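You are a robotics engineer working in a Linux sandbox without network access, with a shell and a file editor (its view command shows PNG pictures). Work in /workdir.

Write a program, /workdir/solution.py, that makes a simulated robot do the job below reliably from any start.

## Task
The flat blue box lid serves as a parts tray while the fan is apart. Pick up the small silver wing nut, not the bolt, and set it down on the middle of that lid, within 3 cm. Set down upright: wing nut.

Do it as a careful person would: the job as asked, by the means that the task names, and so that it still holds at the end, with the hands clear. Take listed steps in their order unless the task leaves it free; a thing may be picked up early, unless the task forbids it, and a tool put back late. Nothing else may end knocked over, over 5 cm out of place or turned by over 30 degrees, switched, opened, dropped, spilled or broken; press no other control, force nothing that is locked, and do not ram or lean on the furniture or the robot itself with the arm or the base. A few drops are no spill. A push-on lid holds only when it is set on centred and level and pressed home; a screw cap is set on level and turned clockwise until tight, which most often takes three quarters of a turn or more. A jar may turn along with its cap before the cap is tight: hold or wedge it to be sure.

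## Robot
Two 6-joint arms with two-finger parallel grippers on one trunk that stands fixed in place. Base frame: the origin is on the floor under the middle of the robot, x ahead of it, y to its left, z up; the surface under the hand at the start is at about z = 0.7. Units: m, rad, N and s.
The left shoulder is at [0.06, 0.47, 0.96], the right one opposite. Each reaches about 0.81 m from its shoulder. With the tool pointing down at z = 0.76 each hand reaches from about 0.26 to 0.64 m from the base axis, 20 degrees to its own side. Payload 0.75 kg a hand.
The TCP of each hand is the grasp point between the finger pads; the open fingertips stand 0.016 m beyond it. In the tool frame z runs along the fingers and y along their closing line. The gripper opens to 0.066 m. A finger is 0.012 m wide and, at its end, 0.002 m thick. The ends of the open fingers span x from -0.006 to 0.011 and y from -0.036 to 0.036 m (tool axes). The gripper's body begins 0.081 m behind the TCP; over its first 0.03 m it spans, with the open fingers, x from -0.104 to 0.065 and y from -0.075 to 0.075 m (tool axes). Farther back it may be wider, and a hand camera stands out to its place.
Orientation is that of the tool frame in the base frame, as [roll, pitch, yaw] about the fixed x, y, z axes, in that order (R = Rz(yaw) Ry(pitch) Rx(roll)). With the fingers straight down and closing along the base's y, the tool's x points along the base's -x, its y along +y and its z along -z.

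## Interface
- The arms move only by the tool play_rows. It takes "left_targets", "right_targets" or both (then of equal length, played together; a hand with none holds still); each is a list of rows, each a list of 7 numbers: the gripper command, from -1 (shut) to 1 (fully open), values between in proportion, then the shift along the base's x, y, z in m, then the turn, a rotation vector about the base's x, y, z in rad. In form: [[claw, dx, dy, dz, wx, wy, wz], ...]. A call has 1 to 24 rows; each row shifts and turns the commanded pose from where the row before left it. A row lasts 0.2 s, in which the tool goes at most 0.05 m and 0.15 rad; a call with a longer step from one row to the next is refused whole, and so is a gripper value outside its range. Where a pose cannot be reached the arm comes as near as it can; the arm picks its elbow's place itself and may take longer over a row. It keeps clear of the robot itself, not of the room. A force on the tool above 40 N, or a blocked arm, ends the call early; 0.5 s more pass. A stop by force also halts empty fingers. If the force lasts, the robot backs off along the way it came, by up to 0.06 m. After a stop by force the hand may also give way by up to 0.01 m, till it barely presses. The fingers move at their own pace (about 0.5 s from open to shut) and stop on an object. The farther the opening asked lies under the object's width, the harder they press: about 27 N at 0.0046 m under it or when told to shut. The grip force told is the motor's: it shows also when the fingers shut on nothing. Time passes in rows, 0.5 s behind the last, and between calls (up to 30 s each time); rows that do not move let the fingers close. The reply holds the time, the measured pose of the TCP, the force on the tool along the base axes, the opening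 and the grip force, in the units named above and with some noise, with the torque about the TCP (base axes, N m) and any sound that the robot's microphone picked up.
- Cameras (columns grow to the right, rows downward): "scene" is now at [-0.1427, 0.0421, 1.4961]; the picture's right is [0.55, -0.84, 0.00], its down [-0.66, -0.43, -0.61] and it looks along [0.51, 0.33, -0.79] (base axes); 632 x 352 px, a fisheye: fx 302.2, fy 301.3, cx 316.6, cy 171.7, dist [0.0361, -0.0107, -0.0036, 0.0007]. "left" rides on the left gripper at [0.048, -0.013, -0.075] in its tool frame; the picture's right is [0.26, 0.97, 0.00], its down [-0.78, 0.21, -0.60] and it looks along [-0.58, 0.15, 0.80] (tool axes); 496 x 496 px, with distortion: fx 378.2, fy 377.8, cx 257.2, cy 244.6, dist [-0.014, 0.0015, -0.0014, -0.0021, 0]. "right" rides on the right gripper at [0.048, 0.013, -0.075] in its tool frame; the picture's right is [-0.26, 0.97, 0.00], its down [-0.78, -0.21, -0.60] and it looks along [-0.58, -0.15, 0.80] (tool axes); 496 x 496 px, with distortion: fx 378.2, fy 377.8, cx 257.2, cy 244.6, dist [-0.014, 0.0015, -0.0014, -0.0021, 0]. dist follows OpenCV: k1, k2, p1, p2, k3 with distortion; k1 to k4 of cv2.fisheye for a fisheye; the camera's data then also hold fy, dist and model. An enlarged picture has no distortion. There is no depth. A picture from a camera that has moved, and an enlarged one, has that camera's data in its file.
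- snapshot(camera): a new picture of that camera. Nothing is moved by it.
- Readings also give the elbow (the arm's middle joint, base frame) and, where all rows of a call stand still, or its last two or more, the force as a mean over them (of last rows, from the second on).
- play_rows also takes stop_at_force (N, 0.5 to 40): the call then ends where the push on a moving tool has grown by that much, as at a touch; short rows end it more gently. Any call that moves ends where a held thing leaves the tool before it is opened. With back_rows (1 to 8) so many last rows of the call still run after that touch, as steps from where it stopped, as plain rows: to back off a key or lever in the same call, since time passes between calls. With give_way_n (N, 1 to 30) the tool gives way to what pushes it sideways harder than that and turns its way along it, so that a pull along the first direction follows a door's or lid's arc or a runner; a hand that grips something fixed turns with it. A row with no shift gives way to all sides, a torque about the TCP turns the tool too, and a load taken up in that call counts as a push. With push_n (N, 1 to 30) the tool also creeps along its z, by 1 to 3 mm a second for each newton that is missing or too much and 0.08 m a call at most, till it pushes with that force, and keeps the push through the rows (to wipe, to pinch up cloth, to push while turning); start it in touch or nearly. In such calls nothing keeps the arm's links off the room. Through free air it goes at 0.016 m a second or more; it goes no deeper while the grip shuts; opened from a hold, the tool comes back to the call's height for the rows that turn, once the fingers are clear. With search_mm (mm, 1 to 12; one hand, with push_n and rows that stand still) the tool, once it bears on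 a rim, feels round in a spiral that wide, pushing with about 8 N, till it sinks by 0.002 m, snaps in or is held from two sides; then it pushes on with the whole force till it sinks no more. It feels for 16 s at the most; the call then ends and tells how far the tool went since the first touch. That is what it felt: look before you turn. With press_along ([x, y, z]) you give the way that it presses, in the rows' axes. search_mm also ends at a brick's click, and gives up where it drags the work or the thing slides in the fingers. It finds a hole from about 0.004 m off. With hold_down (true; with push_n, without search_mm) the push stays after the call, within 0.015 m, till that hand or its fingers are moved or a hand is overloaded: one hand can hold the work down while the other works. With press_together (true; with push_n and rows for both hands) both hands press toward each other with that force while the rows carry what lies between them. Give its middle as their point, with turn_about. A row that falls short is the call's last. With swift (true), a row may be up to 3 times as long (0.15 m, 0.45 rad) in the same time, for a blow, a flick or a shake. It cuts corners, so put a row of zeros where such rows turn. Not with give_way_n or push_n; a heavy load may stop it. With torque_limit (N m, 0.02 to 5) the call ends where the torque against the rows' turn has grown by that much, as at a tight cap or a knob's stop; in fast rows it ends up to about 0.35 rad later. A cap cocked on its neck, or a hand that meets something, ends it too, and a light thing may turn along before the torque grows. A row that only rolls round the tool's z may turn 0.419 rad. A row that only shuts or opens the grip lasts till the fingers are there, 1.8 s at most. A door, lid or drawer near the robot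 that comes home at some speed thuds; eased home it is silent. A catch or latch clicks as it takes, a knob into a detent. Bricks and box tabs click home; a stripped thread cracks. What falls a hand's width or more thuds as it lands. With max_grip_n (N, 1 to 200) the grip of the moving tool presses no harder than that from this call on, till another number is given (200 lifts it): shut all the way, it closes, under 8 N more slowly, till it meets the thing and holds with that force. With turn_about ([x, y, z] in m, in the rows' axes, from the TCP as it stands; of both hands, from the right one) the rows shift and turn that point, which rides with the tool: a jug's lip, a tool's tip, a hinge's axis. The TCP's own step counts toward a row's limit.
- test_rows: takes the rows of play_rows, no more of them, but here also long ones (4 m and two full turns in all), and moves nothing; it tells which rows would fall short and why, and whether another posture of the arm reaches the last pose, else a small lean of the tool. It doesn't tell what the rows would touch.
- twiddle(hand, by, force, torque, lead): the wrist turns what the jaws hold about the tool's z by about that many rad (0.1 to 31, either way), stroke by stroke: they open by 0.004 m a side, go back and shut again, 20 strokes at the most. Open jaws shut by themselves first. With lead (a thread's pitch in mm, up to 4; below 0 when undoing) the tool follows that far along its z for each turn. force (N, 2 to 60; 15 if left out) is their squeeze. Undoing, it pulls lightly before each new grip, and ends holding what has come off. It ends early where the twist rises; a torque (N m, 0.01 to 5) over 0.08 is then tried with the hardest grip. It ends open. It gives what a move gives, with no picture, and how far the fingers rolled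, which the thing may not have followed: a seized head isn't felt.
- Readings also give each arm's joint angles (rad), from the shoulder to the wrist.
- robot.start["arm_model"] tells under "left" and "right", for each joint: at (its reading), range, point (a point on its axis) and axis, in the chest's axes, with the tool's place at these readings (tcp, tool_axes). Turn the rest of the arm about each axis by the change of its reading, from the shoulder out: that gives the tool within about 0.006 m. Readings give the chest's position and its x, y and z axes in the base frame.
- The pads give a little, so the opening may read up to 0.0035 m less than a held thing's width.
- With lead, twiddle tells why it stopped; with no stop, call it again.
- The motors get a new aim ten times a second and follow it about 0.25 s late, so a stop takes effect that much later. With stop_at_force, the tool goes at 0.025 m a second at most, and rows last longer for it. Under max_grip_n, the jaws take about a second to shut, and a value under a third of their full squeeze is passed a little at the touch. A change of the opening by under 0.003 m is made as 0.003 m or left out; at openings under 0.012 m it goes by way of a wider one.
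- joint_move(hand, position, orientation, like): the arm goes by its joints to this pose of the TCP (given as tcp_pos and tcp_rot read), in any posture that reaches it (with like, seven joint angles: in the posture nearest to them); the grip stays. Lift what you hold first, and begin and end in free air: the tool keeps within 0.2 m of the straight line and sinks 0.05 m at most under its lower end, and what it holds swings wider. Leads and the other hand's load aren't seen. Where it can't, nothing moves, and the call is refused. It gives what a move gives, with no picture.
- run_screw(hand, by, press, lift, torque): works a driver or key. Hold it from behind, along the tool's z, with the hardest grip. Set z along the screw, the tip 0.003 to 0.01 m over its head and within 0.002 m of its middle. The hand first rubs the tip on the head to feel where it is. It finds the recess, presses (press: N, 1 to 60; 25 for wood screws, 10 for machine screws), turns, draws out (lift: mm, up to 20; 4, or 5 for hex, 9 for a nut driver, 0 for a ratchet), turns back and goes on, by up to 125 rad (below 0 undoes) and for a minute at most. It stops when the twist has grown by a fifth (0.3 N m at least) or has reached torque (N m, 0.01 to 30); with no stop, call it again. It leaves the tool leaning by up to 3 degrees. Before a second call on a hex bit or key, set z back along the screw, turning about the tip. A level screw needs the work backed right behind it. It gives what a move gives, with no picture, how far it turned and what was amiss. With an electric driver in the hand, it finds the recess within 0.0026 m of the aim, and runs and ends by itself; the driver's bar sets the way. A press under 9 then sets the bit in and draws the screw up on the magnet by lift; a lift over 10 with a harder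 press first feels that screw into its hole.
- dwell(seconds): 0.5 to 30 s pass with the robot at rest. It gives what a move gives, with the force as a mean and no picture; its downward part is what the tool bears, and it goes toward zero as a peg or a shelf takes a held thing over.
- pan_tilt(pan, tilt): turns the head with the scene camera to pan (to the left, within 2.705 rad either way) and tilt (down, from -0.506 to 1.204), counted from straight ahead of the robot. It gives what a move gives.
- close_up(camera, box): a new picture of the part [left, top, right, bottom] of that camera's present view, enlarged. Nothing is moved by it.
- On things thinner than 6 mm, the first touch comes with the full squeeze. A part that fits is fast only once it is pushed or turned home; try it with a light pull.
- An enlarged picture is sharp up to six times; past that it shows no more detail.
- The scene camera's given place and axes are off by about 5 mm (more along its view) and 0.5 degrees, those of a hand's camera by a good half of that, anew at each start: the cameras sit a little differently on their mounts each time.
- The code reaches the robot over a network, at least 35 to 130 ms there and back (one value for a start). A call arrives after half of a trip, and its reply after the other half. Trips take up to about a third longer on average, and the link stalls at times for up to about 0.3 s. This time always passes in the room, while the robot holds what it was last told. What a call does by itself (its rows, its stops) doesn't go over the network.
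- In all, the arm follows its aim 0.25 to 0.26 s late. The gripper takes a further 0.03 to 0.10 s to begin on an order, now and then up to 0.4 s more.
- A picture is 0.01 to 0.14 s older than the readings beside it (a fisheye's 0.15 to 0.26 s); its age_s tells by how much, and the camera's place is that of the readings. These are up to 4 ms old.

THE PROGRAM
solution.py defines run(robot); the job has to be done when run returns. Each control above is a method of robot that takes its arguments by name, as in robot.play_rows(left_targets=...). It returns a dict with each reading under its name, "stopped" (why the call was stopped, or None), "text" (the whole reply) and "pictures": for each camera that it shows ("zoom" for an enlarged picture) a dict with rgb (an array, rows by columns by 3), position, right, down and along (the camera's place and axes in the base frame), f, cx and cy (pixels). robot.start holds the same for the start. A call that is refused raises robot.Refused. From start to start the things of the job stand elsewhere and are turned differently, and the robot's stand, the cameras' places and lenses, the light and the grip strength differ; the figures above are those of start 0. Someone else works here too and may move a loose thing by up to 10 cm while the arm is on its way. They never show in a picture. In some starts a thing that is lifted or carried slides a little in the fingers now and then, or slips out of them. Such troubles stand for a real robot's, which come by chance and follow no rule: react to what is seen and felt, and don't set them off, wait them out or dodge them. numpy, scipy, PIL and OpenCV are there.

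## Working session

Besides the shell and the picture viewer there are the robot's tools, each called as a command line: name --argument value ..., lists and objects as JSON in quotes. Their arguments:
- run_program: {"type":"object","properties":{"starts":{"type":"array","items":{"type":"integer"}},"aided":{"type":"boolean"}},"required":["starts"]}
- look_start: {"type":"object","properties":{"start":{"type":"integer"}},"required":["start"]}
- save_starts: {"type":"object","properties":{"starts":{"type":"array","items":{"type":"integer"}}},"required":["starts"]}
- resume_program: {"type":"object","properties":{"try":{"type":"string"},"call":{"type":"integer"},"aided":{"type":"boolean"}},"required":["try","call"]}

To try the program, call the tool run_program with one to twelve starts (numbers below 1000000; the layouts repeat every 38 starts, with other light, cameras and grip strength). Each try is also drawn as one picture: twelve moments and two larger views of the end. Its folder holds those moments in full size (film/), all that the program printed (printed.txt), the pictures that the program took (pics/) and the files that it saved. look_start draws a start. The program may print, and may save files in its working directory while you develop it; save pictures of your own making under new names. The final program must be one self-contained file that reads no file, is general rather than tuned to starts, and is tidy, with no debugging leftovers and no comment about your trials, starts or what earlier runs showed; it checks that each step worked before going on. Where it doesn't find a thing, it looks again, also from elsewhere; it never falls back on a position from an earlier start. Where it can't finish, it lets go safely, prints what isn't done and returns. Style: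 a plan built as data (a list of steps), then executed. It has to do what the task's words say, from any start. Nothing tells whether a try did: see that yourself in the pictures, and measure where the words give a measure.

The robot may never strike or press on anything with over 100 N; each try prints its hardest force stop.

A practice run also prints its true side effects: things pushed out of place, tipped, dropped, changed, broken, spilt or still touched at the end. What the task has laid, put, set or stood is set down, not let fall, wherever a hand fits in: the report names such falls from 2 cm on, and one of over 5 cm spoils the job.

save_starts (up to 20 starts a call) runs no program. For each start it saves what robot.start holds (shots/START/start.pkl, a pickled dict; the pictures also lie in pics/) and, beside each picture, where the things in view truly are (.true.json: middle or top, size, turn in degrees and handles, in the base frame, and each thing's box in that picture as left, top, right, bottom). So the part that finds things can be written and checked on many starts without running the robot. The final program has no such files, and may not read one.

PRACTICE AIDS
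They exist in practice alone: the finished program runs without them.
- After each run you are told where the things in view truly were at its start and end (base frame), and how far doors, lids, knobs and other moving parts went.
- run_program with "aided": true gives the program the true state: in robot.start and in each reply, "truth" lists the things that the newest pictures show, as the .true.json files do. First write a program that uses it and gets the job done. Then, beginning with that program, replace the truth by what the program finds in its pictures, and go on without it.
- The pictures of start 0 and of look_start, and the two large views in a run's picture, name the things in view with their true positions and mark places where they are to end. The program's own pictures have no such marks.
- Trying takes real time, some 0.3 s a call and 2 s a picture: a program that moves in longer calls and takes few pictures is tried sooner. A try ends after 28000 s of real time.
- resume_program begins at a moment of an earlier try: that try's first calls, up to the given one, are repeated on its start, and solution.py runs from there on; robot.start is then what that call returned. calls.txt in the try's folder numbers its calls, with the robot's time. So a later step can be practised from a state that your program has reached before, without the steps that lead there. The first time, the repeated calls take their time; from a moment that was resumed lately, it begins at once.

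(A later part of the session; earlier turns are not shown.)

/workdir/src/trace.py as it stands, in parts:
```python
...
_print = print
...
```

View /workdir/runs/036_start333/film.png

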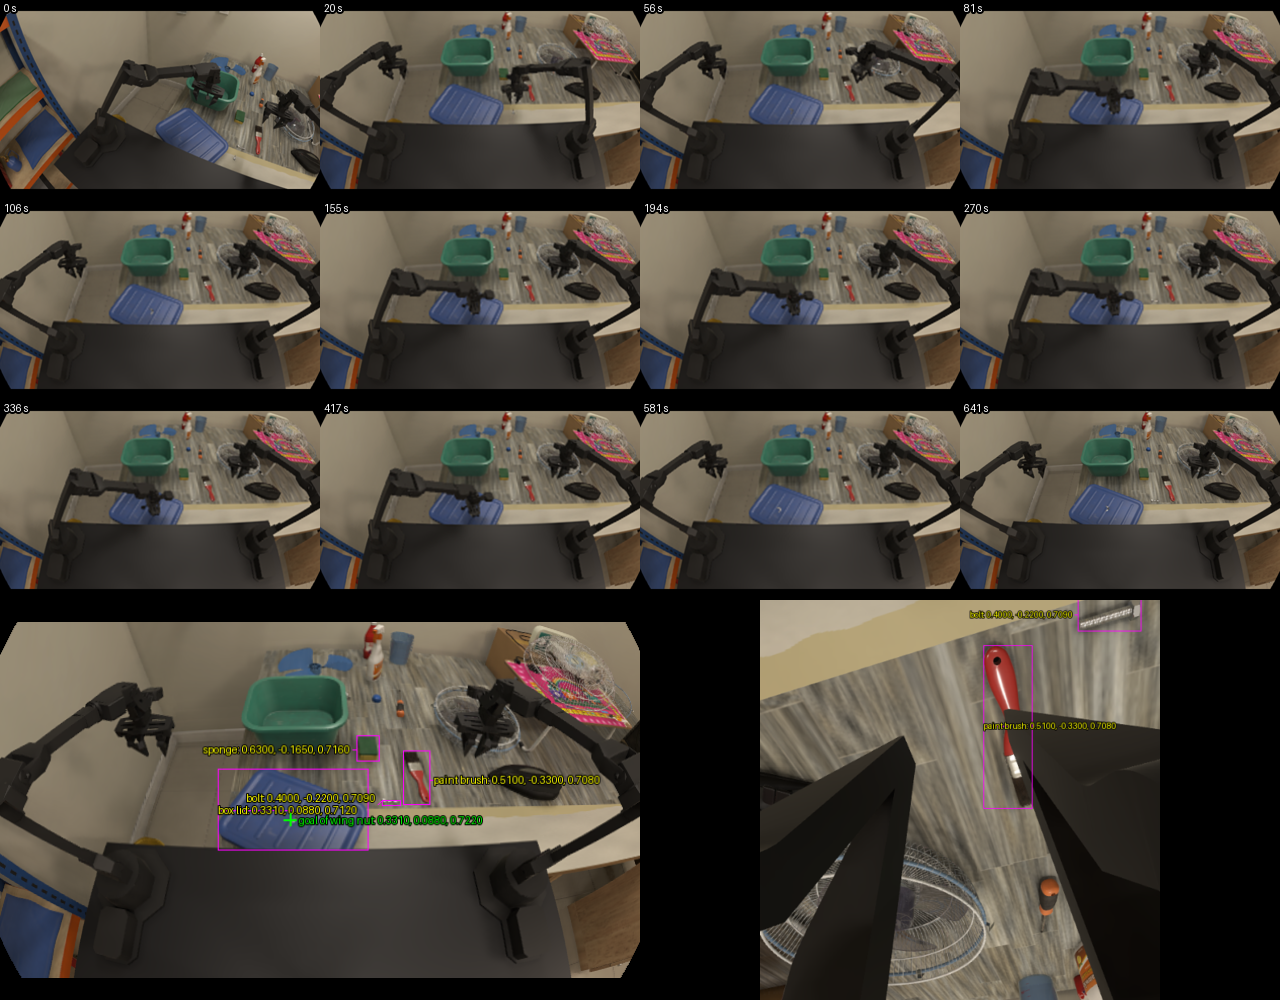

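```bash
cd /workdir; cat src/trace.py; cat src/t_resume.py; cat build.sh; ls runs/036_start333/pics | head -80; cat dev/mont.py
```

```text
# ================= development trace (not part of the program) =================
import pickle as _pk, time as _tm
np.set_printoptions(precision=1, suppress=True, linewidth=200)
_T = dict(truth={}, calls=0, log=[], out=open('trace.txt', 'w'), n=0)
def _p(*a): print(*a, file=_T['out'], flush=True)
def _draw(v, shape, m, half, name):
    pts, n = shape.edges(v, m[0], m[1])
    if not len(pts): return
    uv = v.project(pts); c = v.project(pts.mean(0)); size = 320; k = size / (2 * half * MM * v.scale(m[0]))
    M = np.array([[k, 0, size / 2 - k * c[0]], [0, k, size / 2 - k * c[1]]])
    im = cv2.warpAffine((np.exp(v.shade) - 20).clip(0, 255)[..., ::-1].astype(np.uint8), M, (size, size), flags=cv2.INTER_CUBIC)
    for p in (uv @ M[:, :2].T + M[:, 2]).clip(-1000, 1000): cv2.circle(im, tuple(np.round(p * 16).astype(int).tolist()), 10, (0, 255, 0), -1, cv2.LINE_AA, 4)
    cv2.putText(im, '%d %s %.2f' % (_T['calls'], name, m[2]), (3, 14), 0, 0.5, (0, 0, 255), 1)
    cv2.imwrite('ov_%03d_%s.jpg' % (_T['calls'], name), im)
class _Robot:
    def __init__(s, r): s._r = r; s.start = r.start; s.Refused = r.Refused
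    def __getattr__(s, k):
        f = getattr(s._r, k)
        def g(**kw):
            rep = f(**kw); _T['calls'] += 1
            for t in rep.get('truth', []) or []:
                if isinstance(t, dict) and 'name' in t: _T['truth'][t['name']] = t
            _T['log'].append((k, kw, {a: b for a, b in rep.items() if a != 'pictures'}))
            if k == 'play_rows':
                h = 'left' if 'left_targets' in kw else 'right'
                R = Rotation.from_euler('xyz', rep[h + '_tcp_rot']).as_matrix(); tip = rep[h + '_tcp_pos'] + R @ TIP
                _p('      #%d %s n%d tip' % (_T['calls'], h[0], len(kw[h + '_targets'])), (tip - UP * .7) * 1000, 'w %.1f' % (rep[h + '_gripper_width'] * 1000), 'F', np.array(rep[h + '_ft_force']), 't', rep['time_s'], rep['stopped'] or '', [l for l in rep['text'].split('\n') if 'sound' in l.lower() or 'reach' in l] or '')
            elif k == 'test_rows': _p('      #%d test' % _T['calls'], rep['text'][:150].replace('\n', ' '))
            return rep
        return g
_mn, _ml, _mf, _run, _ex = match_nut, match_lid, match_fingers, run, attempt
def match_nut(view, *a, **k):
    t0 = _tm.process_time(); m = _mn(view, *a, **k); t = _T['truth'].get('wing nut')
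    _p('   #%d nut %.2f' % (_T['calls'], m.score), (m.place - UP * .7) * 1000, '%s yaw %.0f tilt %.1f' % ('P%d' % POSTURES.index(m.posture or STANDING), bearing(m.turn[:, 0]) / DEG, np.arccos(min(m.turn[2, 2], 1)) / DEG), 'px/mm %.1f cpu %.1f' % (view.scale(m.place) * MM, _tm.process_time() - t0), (t['centre'], t['yaw'], t['tilt']) if t else '')
    _T.setdefault('nuts', []).append(dict(call=_T['calls'], m=tuple(m)[:3], posture=POSTURES.index(m.posture or STANDING), truth=t, last=tuple(a[3])[:3] if len(a) > 3 and a[2] == 3 else None)); _pk.dump(_T['nuts'], open('nuts.pkl', 'wb'))
    m.posture and _draw(view, m.posture.shape, m, 32, 'nut'); return m
def match_lid(view):
    m = _ml(view); t = _T['truth'].get('box lid'); _p('   #%d lid %.2f' % (_T['calls'], m.score), (m.place - UP * .7) * 1000, t['centre'] if t else ''); _draw(view, LID, m, 270, 'lid'); return m
def match_fingers(view, p, R):
    m = _mf(view, p, R); _p('   #%d fingers %.2f' % (_T['calls'], m.score), R.T @ (m.place - p) * 1000); return m
def attempt(job, s):
    def f(job, **k):
        _p('==', s.name, '#%d' % _T['calls'])
        try: s.action(job, **k)
        except Exception as e:
            _p('!!', repr(e))
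            if not isinstance(e, Setback):
                import traceback; _print('UNEXPECTED', traceback.format_exc())
            raise
        if s.action.__name__ == 'choose_route':
            r = job.route; f = lambda q: '(%.3f %.3f h%.0f l%.0f)' % (q[0], q[1], q[3] / DEG, q[4] / DEG)
            txt = 'route %s s%.0f %s -> %s ' % (r.arm.name, r.grip.skew / DEG, f(r.pick), f(r.drop)); _p('  ', txt); print(txt)
        if s.action.__name__ == 'take_hold': print('width %.1f' % (job.route.arm.read('gripper_width') * 1000), 'bias', job.bias * 1000)
    return _ex(job, s._replace(action=f))
def run(robot):
    try: _run(_Robot(robot))
    finally: _pk.dump(_T['log'], open('log.pkl', 'wb')); print('calls', _T['calls'])
_g0 = _Robot.__getattr__
def _g1(s, k):
    g = _g0(s, k)
    def h(**kw):
        rep = g(**kw)
        if k == 'play_rows':
            for t in rep.get('truth', []) or []:
                key = (t['centre'], t.get('tilt'))
                if t['name'] in ('wing nut', 'box lid', 'bolt') and _T.setdefault('last', {}).get(t['name']) != key:
                    _T['last'][t['name']] = key; _p('                     true', t['name'], t['centre'], t.get('yaw'), t.get('tilt'))
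        return rep
    return h
_Robot.__getattr__ = _g1
_print = print
def print(*a, **k):
    _p('PRINT', *a, ) if 'file' not in k else None
    if 'file' in k or not str(a[0]).startswith(('route', 'width', 'calls')): _print(*a, **k)

# dev: fill in what a resumed start lacks
_r1 = run
def run(robot):
    if 'left' not in robot.start.get('pictures', {}):
        st = robot.dwell(seconds=0.5); st = dict(st); st['pictures'] = {h: robot.snapshot(camera=h)['pictures'][h] for h in ('left', 'right')}
        m = {'left': {'point': [[0.06, 0.47, -0.048], [0.06, 0.47, 0.0], [0.06, 0.47, 0.0], [0.1763, 0.3061, 0.2306], [0.2917, 0.1434, 0.2163], [0.3494, 0.062, 0.2092], [0.3484, 0.0632, 0.1045]], 'tcp': [0.3476, 0.0642, 0.0095], 'range': [[-3.05433, 3.05433], [-1.81514, 1.22173], [0.0, 0.0], [0.03491, 3.10669], [-3.05433, 3.05433], [-1.8326, 2.19911], [-3.05433, 3.05433]]}, 'right': {'point': [[0.06, -0.47, -0.0481], [0.06, -0.47, 0.0], [0.06, -0.47, 0.0], [0.1515, -0.4172, 0.287], [0.3136, -0.3237, 0.2163], [0.3946, -0.277, 0.181], [0.3937, -0.2776, 0.0763]], 'tcp': [0.3929, -0.2782, -0.0187], 'range': [[-3.05433, 3.05433], [-1.81514, 1.22173], [0.0, 0.0], [0.03491, 3.10669], [-3.05433, 3.05433], [-1.8326, 2.19911], [-3.05433, 3.05433]]}}
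        for h in m: m[h]['at'] = st[h + '_joint angles']
        st['arm_model'] = m; robot.start = st
    _r1(robot)
#!/bin/bash
cd /workdir/src
if [ "$1" = final ]; then cat p1_vision.py p2_arm.py p3_job.py > ../solution.py; else cat p1_vision.py p2_arm.py p3_job.py trace.py "$@" > ../solution.py; fi
python3 -m py_compile ../solution.py && rm -rf ../__pycache__ && wc -l ../solution.py
000_left.json
000_left.png
000_right.json
000_right.png
000_scene.json
000_scene.png
007_scene.json
007_scene.png
008_zoom.json
008_zoom.png
009_zoom.json
009_zoom.png
010_zoom.json
010_zoom.png
016_zoom.json
016_zoom.png
020_zoom.json
020_zoom.png
022_zoom.json
022_zoom.png
024_zoom.json
024_zoom.png
037_zoom.json
037_zoom.png
057_zoom.json
057_zoom.png
058_zoom.json
058_zoom.png
059_zoom.json
059_zoom.png
066_zoom.json
066_zoom.png
070_zoom.json
070_zoom.png
072_zoom.json
072_zoom.png
076_zoom.json
076_zoom.png
094_zoom.json
094_zoom.png
095_zoom.json
095_zoom.png
096_zoom.json
096_zoom.png
102_zoom.json
102_zoom.png
105_zoom.json
105_zoom.png
107_zoom.json
107_zoom.png
124_zoom.json
124_zoom.png
125_zoom.json
125_zoom.png
126_zoom.json
126_zoom.png
133_zoom.json
133_zoom.png
135_zoom.json
135_zoom.png
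138_zoom.json
138_zoom.png
155_zoom.json
155_zoom.png
156_zoom.json
156_zoom.png
157_zoom.json
157_zoom.png
164_zoom.json
164_zoom.png
166_zoom.json
166_zoom.png
168_zoom.json
168_zoom.png
186_zoom.json
186_zoom.png
187_zoom.json
187_zoom.png
188_zoom.json
188_zoom.png
import sys,cv2,numpy as np
def mont(ims,n,size=None,out='/workdir/dev/v.png'):
    if size: ims=[cv2.resize(i,(size,size),interpolation=cv2.INTER_AREA) for i in ims]
    while len(ims)%n: ims.append(np.zeros_like(ims[0]))
    cv2.imwrite(out,np.vstack([np.hstack(ims[i:i+n]) for i in range(0,len(ims),n)]))
if __name__=='__main__':
    d=sys.argv[1]; mont([cv2.imread(f'{d}/pics/{n}.png') for n in sys.argv[4:]],int(sys.argv[2]),int(sys.argv[3]))
```

```bash
cd /workdir/dev; ls ../runs/036_start333/pics/*.png | xargs -n1 basename | tr '\n' ' '; python3 mont.py ../runs/036_start333 6 260 010_zoom 016_zoom 020_zoom 022_zoom 024_zoom 037_zoom 059_zoom 066_zoom 070_zoom 072_zoom 076_zoom 096_zoom 102_zoom 107_zoom 126_zoom 133_zoom 138_zoom 157_zoom 164_zoom 168_zoom 188_zoom; cat ../runs/036_start333/pics/037_zoom.json | head -50
```

```text
000_left.png 000_right.png 000_scene.png 007_scene.png 008_zoom.png 009_zoom.png 010_zoom.png 016_zoom.png 020_zoom.png 022_zoom.png 024_zoom.png 037_zoom.png 057_zoom.png 058_zoom.png 059_zoom.png 066_zoom.png 070_zoom.png 072_zoom.png 076_zoom.png 094_zoom.png 095_zoom.png 096_zoom.png 102_zoom.png 105_zoom.png 107_zoom.png 124_zoom.png 125_zoom.png 126_zoom.png 133_zoom.png 135_zoom.png 138_zoom.png 155_zoom.png 156_zoom.png 157_zoom.png 164_zoom.png 166_zoom.png 168_zoom.png 186_zoom.png 187_zoom.png 188_zoom.png 194_zoom.png 196_zoom.png 198_zoom.png 216_zoom.png 217_zoom.png 218_zoom.png 224_zoom.png 226_zoom.png 228_zoom.png 245_zoom.png 246_zoom.png 247_zoom.png 253_zoom.png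 255_zoom.png 257_zoom.png 259_zoom.png 276_zoom.png 277_zoom.png 278_zoom.png 284_zoom.png 286_zoom.png 288_zoom.png 290_zoom.png 306_zoom.png 307_zoom.png 308_zoom.png 314_zoom.png 317_zoom.png 319_zoom.png 323_zoom.png 340_zoom.png 341_zoom.png 342_zoom.png 348_zoom.png 350_zoom.png 352_zoom.png 354_zoom.png 373_zoom.png 374_zoom.png 375_zoom.png 381_zoom.png 383_zoom.png 385_zoom.png 403_zoom.png 404_zoom.png 405_zoom.png 410_zoom.png 412_zoom.png 414_zoom.png 432_zoom.png 433_zoom.png 434_zoom.png 435_zoom.png 436_zoom.png 438_zoom.png 443_zoom.png 446_zoom.png 447_zoom.png 452_zoom.png 453_zoom.png 454_zoom.png 462_zoom.png 464_zoom.png 466_zoom.png 483_zoom.png 484_zoom.png 485_zoom.png 490_zoom.png 492_zoom.png 494_zoom.png 504_zoom.png 528_zoom.png 529_zoom.png 530_zoom.png {"position": [0.3028, -0.1952, 0.8048], "right": [0.0566, 0.9944, -0.0895], "down": [0.9576, -0.0287, 0.2866], "along": [0.2825, -0.1019, -0.9538], "f": 530.3, "cx": 264.7, "cy": 335.5, "age_s": 0.036}
```

View /workdir/dev/v.png

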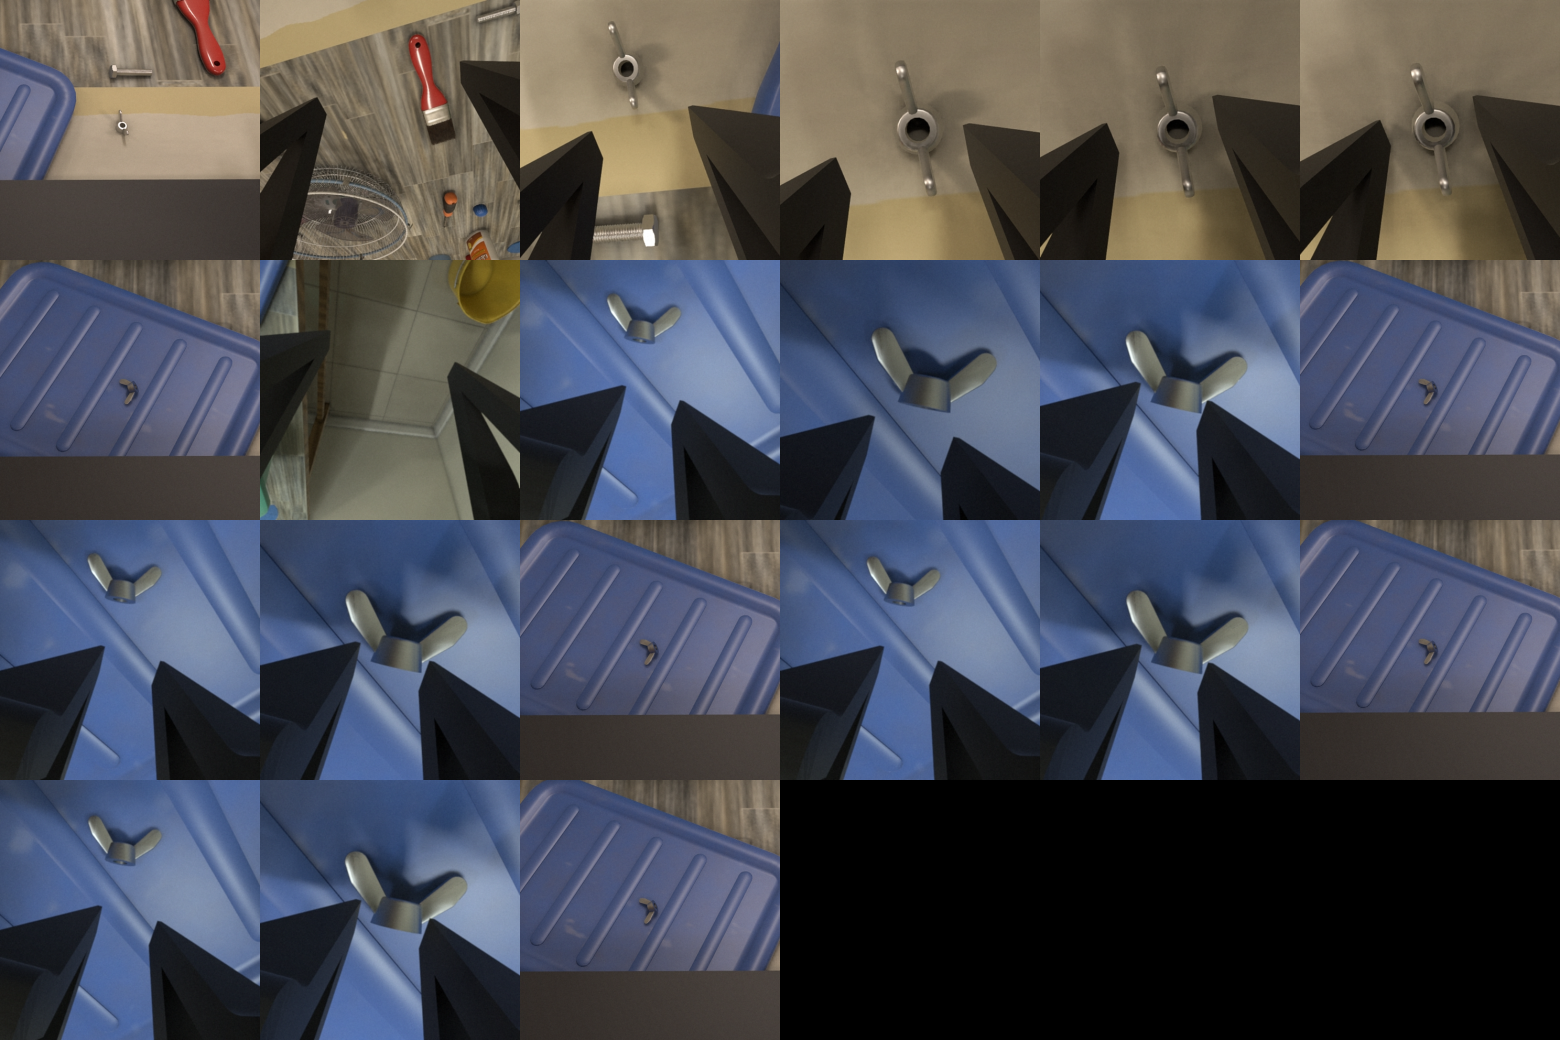

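```bash
cd /workdir; cp -r src dev/src_v5; cat > src/t_text.py <<'EOF'

def run(robot):
    _print(robot.start['text'])
EOF
./build.sh t_text.py
```

```text
1110 ../solution.py
```

resume_program --try "036_start333" --call 40

```text
start 333: the program ran to its end; ended at 46 s after 0 calls; force stops 0; side effects: wing nut is still touched; picture: runs/037_start333/film.png
truly, at the start (base frame, m): wing nut middle [0.315, -0.197, 0.71], turned 9.0 degrees; box lid middle [0.333, 0.088, 0.712], turned -116.0 degrees; bolt middle [0.4, -0.22, 0.709], turned -90.0 degrees; paint brush middle [0.51, -0.33, 0.708], turned 5.0 degrees; sponge middle [0.63, -0.165, 0.716]; washing up bowl middle [0.74, 0.09, 0.775], turned -90.0 degrees
truly, at the end (base frame, m): wing nut middle [0.325, 0.01, 0.752], turned 170.0 degrees; box lid middle [0.333, 0.088, 0.712], turned -116.0 degrees; bolt middle [0.4, -0.22, 0.709], turned -90.0 degrees; sponge middle [0.63, -0.165, 0.716]; paint brush middle [0.51, -0.33, 0.708], turned 5.0 degrees; washing up bowl middle [0.74, 0.09, 0.775], turned -90.0 degrees
time_s: 46.2
left_tcp_pos: [0.3631, 0.4213, 0.9835]
left_tcp_rot: [-3.124, 0.009, -3.141]
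left_ft_force: [3.6, 0.0, -0.7]
left_ft_torque: [0.02, 0.02, 0.03]
left_gripper_width: 0.066
left_grasp_force: 0.0
left_joint angles: [0.148, -0.143, 0.0, 1.991, 0.016, 1.283, 0.145]
left_elbow: [0.0761, 0.4678, 1.2651]
right_tcp_pos: [0.3256, 0.0033, 0.7605]
right_tcp_rot: [-3.135, -0.353, -0.176]
right_ft_force: [10.6, 19.8, -3.3]
right_ft_torque: [-0.45, 0.64, -0.6]
right_gripper_width: 0.0117
right_grasp_force: 19.8
right_joint angles: [1.183, 0.874, 0.0, 1.255, -0.421, 0.972, -1.55]
right_elbow: [0.1611, -0.2221, 1.107]
right joints allow a turn about the tool's z of: [4.538, -1.396]
chest position: [0.0001, -0.0001, 0.9599]
chest axes: [[1.0, 0.0, 0.0], [0.0, 1.0, 0.0], [0.0, 0.0, 1.0]]
head pan, tilt: [0.002, 0.951]
```

```bash
cd /workdir; ./build.sh
```

```text
1107 ../solution.py
```

run_program --starts '[333]' --aided true

```text
start 333: the program ran to its end; ended at 87 s after 70 calls; force stops 0; side effects: none; picture: runs/038_start333/film.png
truly, at the start (base frame, m): wing nut middle [0.315, -0.197, 0.71], turned 9.0 degrees; box lid middle [0.333, 0.088, 0.712], turned -116.0 degrees; bolt middle [0.4, -0.22, 0.709], turned -90.0 degrees; paint brush middle [0.51, -0.33, 0.708], turned 5.0 degrees; sponge middle [0.63, -0.165, 0.716]; washing up bowl middle [0.74, 0.09, 0.775], turned -90.0 degrees
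truly, at the end (base frame, m): wing nut middle [0.332, 0.087, 0.729], turned -136.0 degrees; box lid middle [0.333, 0.089, 0.712], turned -116.0 degrees; paint brush middle [0.51, -0.33, 0.708], turned 5.0 degrees; bolt middle [0.4, -0.22, 0.709], turned -90.0 degrees; fourth rim clip of the small front guard middle [0.597, -0.523, 0.779], turned to 70.0 degrees (shut 0.0, open 70.0); sponge middle [0.63, -0.165, 0.716]
truly, parts that move: fourth rim clip of the small front guard turns from 0 (shut) to 70 (open) degrees: 70 at the start, 70 to 70 on the way, 70 at the end
Done: the wing nut stands 5 mm from the middle of the lid.
```

```bash
cd /workdir; cat runs/038_start333/trace.txt; cat > src/t_text.py <<'EOF'

def run(robot):
    _print(robot.start['text'])
EOF
./build.sh t_text.py
```

```text
== clear the view #0
      #1 test every row is in reach
      #2 l n10 tip [361.2 418.6 265.3] w 66.0 F [14.4 -2.1  2. ] t 2.6  
                     true wing nut [0.315, -0.197, 0.71] 9.0 0
                     true box lid [0.333, 0.088, 0.712] -116.0 0
                     true bolt [0.4, -0.22, 0.709] -90.0 0
      #3 test every row is in reach
      #4 r n5 tip [ 358.9 -378.2  263.3] w 66.0 F [12.6  5.   3.4] t 4.3  
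== find the lid #4
   #7 lid 0.50 [337.5  85.4   0. ] [0.333, 0.088, 0.712]
== find the wing nut #7
   #8 nut 0.54 [ 322.  -200.6   -6.3] P0 yaw 8 tilt 1.5 px/mm 1.9 cpu 0.9 ([0.315, -0.197, 0.71], 9.0, 0)
   #9 nut 0.56 [ 324.5 -201.4  -10.4] P0 yaw 9 tilt 1.6 px/mm 1.8 cpu 4.0 ([0.315, -0.197, 0.71], 9.0, 0)
== take the hands clear #9
== choose a hand and a route #9
      #10 test every row is in reach
      #11 test every row is in reach
   route right s0 (0.317 -0.199 h9 l-20) -> (0.338 0.086 h225 l-20) 
PRINT route right s0 (0.317 -0.199 h9 l-20) -> (0.338 0.086 h225 l-20) 
== see where the fingertips are #11
      #12 r n1 tip [ 357.6 -380.1  262.5] w 66.0 F [9.9 3.3 0.7] t 12.1  
      #13 r n2 tip [ 359.1 -381.7  237.7] w 66.0 F [2.5 0.2 7.1] t 13.1  
   #14 fingers 0.36 [ 6.  -0.  -7.8]
== hover over the wing nut #14
      #15 r n10 tip [ 337.5 -198.3   65.2] w 30.0 F [3.8 2.6 4.7] t 15.9  
      #16 r n2 tip [ 340.8 -194.9   67.2] w 30.0 F [-12.9 -10.6   2.9] t 16.9  
   #17 nut 0.54 [ 312.2 -209.    10.4] P0 yaw 10 tilt 2.4 px/mm 3.8 cpu 0.3 ([0.315, -0.197, 0.71], 9.0, 0)
== come nearer #17
      #18 r n4 tip [ 320.8 -207.1   38.9] w 30.0 F [4.8 3.4 4.8] t 18.6  
   #19 nut 0.51 [ 312.2 -207.3   10.3] P0 yaw 11 tilt 2.3 px/mm 5.9 cpu 0.2 ([0.315, -0.197, 0.71], 9.0, 0)
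== come down to the wings #19
      #20 r n3 tip [ 313.9 -208.8   18. ] w 30.0 F [4.  2.3 4.5] t 20.0  
   #21 nut 0.57 [ 312.9 -206.     9.9] P0 yaw 10 tilt 2.9 px/mm 5.7 cpu 0.3 ([0.315, -0.197, 0.71], 9.0, 0)
== put the fingers round the wing nut #21
      #22 r n2 tip [ 314.3 -204.8   15.4] w 30.0 F [-10.5  -9.7   7.3] t 21.4  
      #23 r n2 tip [ 315.2 -205.    14.5] w 30.0 F [-10.9  -8.9   6. ] t 22.3  
      #24 r n2 tip [ 315.2 -205.4   12.4] w 30.0 F [-6.2 -5.   6.8] t 23.3  
      #25 r n2 tip [ 314.3 -205.6   10. ] w 30.0 F [-8.1 -8.6  5.7] t 24.3  
      #26 r n2 tip [ 315.1 -205.1    8.6] w 30.0 F [4.1 2.4 5. ] t 25.3  
      #27 r n2 tip [ 314.4 -204.5    6.7] w 30.0 F [4.7 2.9 4.6] t 26.3  
      #28 r n2 tip [ 314.6 -206.3    4.5] w 30.0 F [-6.8 -4.4  6.6] t 27.2  
      #29 r n2 tip [ 314.7 -205.8    4.2] w 30.6 F [-12.5 -12.9  13. ] t 28.2  
      #30 r n2 tip [ 314.8 -205.8    4.2] w 30.9 F [-12.3 -12.4  16.9] t 29.2  
      #31 r n2 tip [ 314.8 -205.8    4.2] w 30.9 F [-12.3 -13.2  19.9] t 30.1  
      #32 r n1 tip [ 314.7 -205.9    4.3] w 30.6 F [-9.6 -6.8  8.5] t 30.9  
   #33 nut 0.59 [ 313.2 -205.4   10.7] P0 yaw 10 tilt 3.2 px/mm 5.6 cpu 0.3 ([0.315, -0.197, 0.71], 9.0, 0)
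== grip it #33
      #34 r n1 tip [ 316.2 -207.4    4.1] w 12.0 F [-4.8 -7.   8.2] t 32.2  
                     true wing nut [0.316, -0.2, 0.71] 10.0 2
PRINT width 12.0 bias [-1.  -8.3  0. ]
== carry it #34
      #35 r n4 tip [ 317.1 -205.8   43.2] w 11.7 F [ 9.5  8.8 -9.9] t 33.6  
                     true wing nut [0.317, -0.199, 0.75] 10.0 2
      #36 r n5 tip [ 317.  -173.4   43.9] w 11.7 F [-12.3 -12.4   3.8] t 35.1  
                     true wing nut [0.314, -0.165, 0.749] 37.0 2
      #37 r n5 tip [ 321.5 -136.4   43.9] w 11.7 F [-11.2 -16.6   3.8] t 36.7  
                     true wing nut [0.317, -0.127, 0.748] 64.0 2
      #38 r n5 tip [ 323.3 -100.    43.5] w 11.7 F [ -9.5 -15.7   5.2] t 38.3  
                     true wing nut [0.317, -0.091, 0.747] 91.0 2
      #39 r n5 tip [327.4 -65.4  44.2] w 11.7 F [ -8.6 -17.6   5.2] t 39.9  
                     true wing nut [0.319, -0.057, 0.748] 118.0 2
      #40 r n7 tip [328.1 -29.2  43.5] w 11.7 F [ 0.4 -1.5  5.2] t 41.9  
                     true wing nut [0.319, -0.021, 0.748] 145.0 2
      #41 r n5 tip [335.2   3.6  42.7] w 11.7 F [ 5.4  6.5 -6.3] t 43.5  
                     true wing nut [0.327, 0.011, 0.749] 170.0 2
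      #42 r n7 tip [332.2  44.2  46.4] w 11.7 F [ -6.9 -18.5   5.6] t 45.4  
                     true wing nut [0.324, 0.051, 0.755] -161.0 3
      #43 r n5 tip [336.4  78.2  44.3] w 11.7 F [ -8.7 -19.6   5.1] t 47.0  
                     true wing nut [0.331, 0.084, 0.755] -136.0 4
== set it down #43
      #44 r n2 tip [338.1  78.3  41.8] w 11.7 F [1.8 5.1 4.5] t 48.0  
                     true wing nut [0.333, 0.084, 0.752] -135.0 4
      #45 r n2 tip [336.3  78.2  40.2] w 11.7 F [3.4 5.8 4. ] t 48.9  
                     true wing nut [0.331, 0.084, 0.751] -135.0 4
      #46 r n2 tip [338.6  78.5  38.4] w 11.7 F [ -7.1 -15.    5.9] t 49.9  
                     true wing nut [0.333, 0.084, 0.749] -136.0 5
      #47 r n2 tip [337.1  78.   35.3] w 11.7 F [3.9 5.4 3.5] t 50.9  
                     true wing nut [0.331, 0.084, 0.746] -135.0 4
      #48 r n2 tip [337.6  77.4  32.3] w 11.7 F [-10.6 -22.2   4.2] t 51.8  
                     true wing nut [0.332, 0.083, 0.743] -136.0 4
      #49 r n2 tip [337.2  76.7  28.9] w 11.7 F [2.4 6.  3.5] t 52.9  
                     true wing nut [0.332, 0.083, 0.74] -136.0 4
      #50 r n2 tip [337.5  78.4  28.2] w 11.7 F [ -8.3 -19.6   5.8] t 53.9  
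                     true wing nut [0.332, 0.084, 0.739] -136.0 5
      #51 r n2 tip [337.9  80.1  27.1] w 11.7 F [ -6.8 -15.6   4.7] t 54.8  
                     true wing nut [0.332, 0.086, 0.738] -135.0 4
      #52 r n2 tip [336.8  76.8  24. ] w 11.7 F [2.  4.6 3.9] t 55.8  
                     true wing nut [0.331, 0.083, 0.735] -136.0 4
      #53 r n2 tip [336.6  78.1  22.2] w 11.7 F [ -9.1 -23.4   4.5] t 56.8  
                     true wing nut [0.331, 0.084, 0.733] -136.0 4
      #54 r n2 tip [338.6  78.5  21.2] w 11.7 F [ -6. -12.   6.] t 57.7  
                     true wing nut [0.333, 0.084, 0.732] -136.0 4
      #55 r n2 tip [337.6  78.   18.9] w 11.7 F [4.2 4.2 5.9] t 58.7  
                     true wing nut [0.332, 0.084, 0.73] -136.0 5
      #56 r n2 tip [337.1  78.1  18.9] w 11.7 F [ -7.5 -19.5   7.2] t 59.7  
                     true wing nut [0.332, 0.084, 0.73] -136.0 4
      #57 r n2 tip [337.3  79.1  18.7] w 11.7 F [ -8.7 -20.3   8.1] t 60.6  
                     true wing nut [0.332, 0.085, 0.729] -136.0 4
      #58 r n2 tip [337.6  79.7  18.6] w 11.7 F [ 4.  11.2  7.9] t 61.6  
                     true wing nut [0.332, 0.086, 0.729] -136.0 4
                     true box lid [0.333, 0.089, 0.712] -116.0 0
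      #59 r n2 tip [337.7  79.6  18.6] w 11.7 F [-0.2  3.1  9.8] t 62.6  
      #60 r n1 tip [337.3  80.2  18.7] w 11.7 F [ -9.9 -21.6   7.1] t 63.3  
== let go and withdraw #60
      #61 r n1 tip [336.7  80.6  18.7] w 29.7 F [-3.1 -7.8  0.3] t 65.2  
                     true wing nut [0.332, 0.087, 0.729] -136.0 0
      #62 r n8 tip [336.1  81.7  72. ] w 29.7 F [ 0.1 -4.  -8. ] t 67.3  
== clear the view #62
      #63 test every row is in reach
      #64 r n24 tip [ 351.9 -185.8  220.7] w 29.7 F [11.7 12.4 -1.8] t 72.8  
      #65 r n13 tip [ 360.4 -378.6  264.2] w 29.7 F [13.   4.7  3.6] t 75.9  
== find the lid #65
   #66 lid 0.52 [337.8  86.1   0. ] [0.333, 0.089, 0.712]
== find the wing nut #66
   #67 nut 0.51 [334.6  84.3  18.2] P0 yaw 44 tilt 1.8 px/mm 1.8 cpu 5.6 ([0.332, 0.087, 0.729], -136.0, 0)
   #68 nut 0.52 [335.2  84.   16.7] P0 yaw 43 tilt 2.3 px/mm 1.9 cpu 3.8 ([0.332, 0.087, 0.729], -136.0, 0)
== take the hands clear #68
      #69 test every row is in reach
      #70 r n2 tip [ 359.6 -382.3  256.5] w 29.7 F [-11.9  -3.8  -4.4] t 86.6  
PRINT Done: the wing nut stands 5 mm from the middle of the lid.
PRINT calls 70
1110 ../solution.py
```

resume_program --try "036_start333" --call 41

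```text
start 333: the program ran to its end; ended at 47 s after 0 calls; force stops 0; side effects: wing nut is still touched; picture: runs/039_start333/film.png
truly, at the start (base frame, m): wing nut middle [0.315, -0.197, 0.71], turned 9.0 degrees; box lid middle [0.333, 0.088, 0.712], turned -116.0 degrees; bolt middle [0.4, -0.22, 0.709], turned -90.0 degrees; paint brush middle [0.51, -0.33, 0.708], turned 5.0 degrees; sponge middle [0.63, -0.165, 0.716]; washing up bowl middle [0.74, 0.09, 0.775], turned -90.0 degrees
truly, at the end (base frame, m): wing nut middle [0.325, 0.01, 0.752], turned 170.0 degrees; box lid middle [0.333, 0.088, 0.712], turned -116.0 degrees; bolt middle [0.4, -0.22, 0.709], turned -90.0 degrees; sponge middle [0.63, -0.165, 0.716]; paint brush middle [0.51, -0.33, 0.708], turned 5.0 degrees; washing up bowl middle [0.74, 0.09, 0.775], turned -90.0 degrees
time_s: 46.9
left_tcp_pos: [0.3631, 0.4213, 0.9835]
left_tcp_rot: [-3.124, 0.009, -3.141]
left_ft_force: [3.5, 0.0, -0.7]
left_ft_torque: [0.02, 0.02, 0.03]
left_gripper_width: 0.066
left_grasp_force: 0.0
left_joint angles: [0.148, -0.143, 0.0, 1.991, 0.016, 1.283, 0.145]
left_elbow: [0.0761, 0.4678, 1.2651]
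right_tcp_pos: [0.3253, 0.0032, 0.7602]
right_tcp_rot: [-3.138, -0.354, -0.166]
right_ft_force: [9.3, 16.7, 2.8]
right_ft_torque: [-0.56, 0.95, -0.53]
right_gripper_width: 0.0117
right_grasp_force: 19.8
right_joint angles: [1.185, 0.874, 0.0, 1.257, -0.422, 0.969, -1.559]
right_elbow: [0.1611, -0.2221, 1.107]
right hand out of reach, approached as far as the arm can: row 1 (row 1: the arm would meet the robot's body; short by 0.011 m and 0.017 rad)
right joints allow a turn about the tool's z of: [4.538, -1.396]
chest position: [0.0001, -0.0001, 0.9599]
chest axes: [[1.0, 0.0, 0.0], [0.0, 1.0, 0.0], [0.0, 0.0, 1.0]]
head pan, tilt: [0.002, 0.951]
```

resume_program --try "036_start333" --call 42

```text
start 333: the program ran to its end; ended at 48 s after 0 calls; force stops 0; side effects: wing nut is still touched; picture: runs/040_start333/film.png
truly, at the start (base frame, m): wing nut middle [0.315, -0.197, 0.71], turned 9.0 degrees; box lid middle [0.333, 0.088, 0.712], turned -116.0 degrees; bolt middle [0.4, -0.22, 0.709], turned -90.0 degrees; paint brush middle [0.51, -0.33, 0.708], turned 5.0 degrees; sponge middle [0.63, -0.165, 0.716]; washing up bowl middle [0.74, 0.09, 0.775], turned -90.0 degrees
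truly, at the end (base frame, m): wing nut middle [0.325, 0.01, 0.752], turned 170.0 degrees; box lid middle [0.333, 0.088, 0.712], turned -116.0 degrees; bolt middle [0.4, -0.22, 0.709], turned -90.0 degrees; sponge middle [0.63, -0.165, 0.716]; paint brush middle [0.51, -0.33, 0.708], turned 5.0 degrees; washing up bowl middle [0.74, 0.09, 0.775], turned -90.0 degrees
time_s: 47.7
left_tcp_pos: [0.3631, 0.4213, 0.9836]
left_tcp_rot: [-3.124, 0.009, -3.141]
left_ft_force: [3.4, 0.0, -0.6]
left_ft_torque: [0.02, 0.02, 0.03]
left_gripper_width: 0.066
left_grasp_force: 0.0
left_joint angles: [0.148, -0.143, 0.0, 1.991, 0.016, 1.283, 0.143]
left_elbow: [0.0761, 0.4678, 1.2651]
right_tcp_pos: [0.3253, 0.0032, 0.7601]
right_tcp_rot: [-3.136, -0.354, -0.166]
right_ft_force: [9.2, 15.9, 2.7]
right_ft_torque: [-0.55, 1.01, -0.58]
right_gripper_width: 0.0117
right_grasp_force: 19.8
right_joint angles: [1.185, 0.873, 0.0, 1.258, -0.422, 0.969, -1.559]
right_elbow: [0.1611, -0.2221, 1.107]
right hand out of reach, approached as far as the arm can: row 1 (row 1: the arm would meet the robot's body; short by 0.008 m and 0.017 rad)
right joints allow a turn about the tool's z of: [4.538, -1.396]
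chest position: [0.0001, -0.0001, 0.9599]
chest axes: [[1.0, 0.0, 0.0], [0.0, 1.0, 0.0], [0.0, 0.0, 1.0]]
head pan, tilt: [0.002, 0.951]
```

resume_program --try "036_start333" --call 39

```text
start 333: the program ran to its end; ended at 45 s after 0 calls; force stops 0; side effects: wing nut is still touched; picture: runs/041_start333/film.png
truly, at the start (base frame, m): wing nut middle [0.315, -0.197, 0.71], turned 9.0 degrees; box lid middle [0.333, 0.088, 0.712], turned -116.0 degrees; bolt middle [0.4, -0.22, 0.709], turned -90.0 degrees; paint brush middle [0.51, -0.33, 0.708], turned 5.0 degrees; sponge middle [0.63, -0.165, 0.716]; washing up bowl middle [0.74, 0.09, 0.775], turned -90.0 degrees
truly, at the end (base frame, m): wing nut middle [0.32, -0.024, 0.75], turned 145.0 degrees; box lid middle [0.333, 0.088, 0.712], turned -116.0 degrees; bolt middle [0.4, -0.22, 0.709], turned -90.0 degrees; sponge middle [0.63, -0.165, 0.716]; paint brush middle [0.51, -0.33, 0.708], turned 5.0 degrees; washing up bowl middle [0.74, 0.09, 0.775], turned -90.0 degrees
time_s: 44.6
left_tcp_pos: [0.3631, 0.4213, 0.9834]
left_tcp_rot: [-3.124, 0.009, -3.141]
left_ft_force: [3.7, 0.0, -0.7]
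left_ft_torque: [0.02, 0.02, 0.03]
left_gripper_width: 0.066
left_grasp_force: 0.0
left_joint angles: [0.148, -0.143, 0.0, 1.991, 0.016, 1.283, 0.145]
left_elbow: [0.0761, 0.4678, 1.2651]
right_tcp_pos: [0.3218, -0.0281, 0.7596]
right_tcp_rot: [3.135, -0.347, -0.609]
right_ft_force: [8.9, 18.3, -4.9]
right_ft_torque: [-0.36, 0.19, -0.26]
right_gripper_width: 0.0117
right_grasp_force: 19.8
right_joint angles: [1.166, 0.881, 0.0, 1.243, -0.377, 1.127, -1.185]
right_elbow: [0.1661, -0.2231, 1.105]
right joints allow a turn about the tool's z of: [4.189, -1.745]
chest position: [0.0001, -0.0001, 0.9599]
chest axes: [[1.0, 0.0, 0.0], [0.0, 1.0, 0.0], [0.0, 0.0, 1.0]]
head pan, tilt: [0.002, 0.951]
```

```bash
cd /workdir; cat > src/t_short.py <<'EOF'

ROUNDS = 3
EOF
./build.sh t_resume.py t_short.py; cat src/t_tip.py
```

```text
1119 ../solution.py

# ---- development test: tip the nut over during the carry
import random as _rd
_D = dict(left=4, count=None)
_carry, _go = Job.carry, Arm.go
def _carry2(self):
    _D['count'] = _rd.randint(2, 5) if _D['left'] and self.nut.posture is STANDING else None
    try: _carry(self)
    finally: _D['count'] = None
def _go2(self, *a, **k):
    _go(self, *a, **k)
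    if _D['count'] is not None:
        _D['count'] -= 1
        if _D['count'] == 0:
            _D['left'] -= 1
            here = self.stance()
            for d in _rd.sample((30, -30, 20, -20), 4):
                p = here + [0, 0, 0.008, 0, d * DEG]
                if -38 * DEG < p[4] < 62 * DEG and self.can_follow([p]): _go(self, p, within=5 * MM); break
            self.open_to(22 * MM); self.open_to(0)
            t = _T['truth']['wing nut']; print('DROPPED', d, t['centre'], t['tilt'])
            if t['tilt'] > 40: _D['left'] = 0
Arm.go = _go2
TRANSFER[:] = [s._replace(action=_carry2) if s.action is _carry else s for s in TRANSFER]
```

resume_program --try "036_start333" --call 47 --aided true

```text
start 333: the program ran to its end; ended at 226 s after 132 calls; force stops 0; side effects: wing nut tipped; picture: runs/042_start333/film.png
truly, at the start (base frame, m): wing nut middle [0.315, -0.197, 0.71], turned 9.0 degrees; box lid middle [0.333, 0.088, 0.712], turned -116.0 degrees; bolt middle [0.4, -0.22, 0.709], turned -90.0 degrees; paint brush middle [0.51, -0.33, 0.708], turned 5.0 degrees; sponge middle [0.63, -0.165, 0.716]; washing up bowl middle [0.74, 0.09, 0.775], turned -90.0 degrees
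truly, at the end (base frame, m): wing nut middle [0.316, 0.06, 0.726], turned 175.0 degrees; box lid middle [0.333, 0.088, 0.712], turned -116.0 degrees; paint brush middle [0.51, -0.33, 0.708], turned 5.0 degrees; bolt middle [0.4, -0.22, 0.709], turned -90.0 degrees; fourth rim clip of the small front guard middle [0.597, -0.523, 0.779], turned to 70.0 degrees (shut 0.0, open 70.0); sponge middle [0.63, -0.165, 0.716]
truly, parts that move: fourth rim clip of the small front guard turns from 0 (shut) to 70 (open) degrees: 70 at the start, 70 to 70 on the way, 70 at the end
Could not hover over the wing nut: the wing nut is not where it was.
Not done: the wing nut was not seen to stand on the middle of the lid.
```

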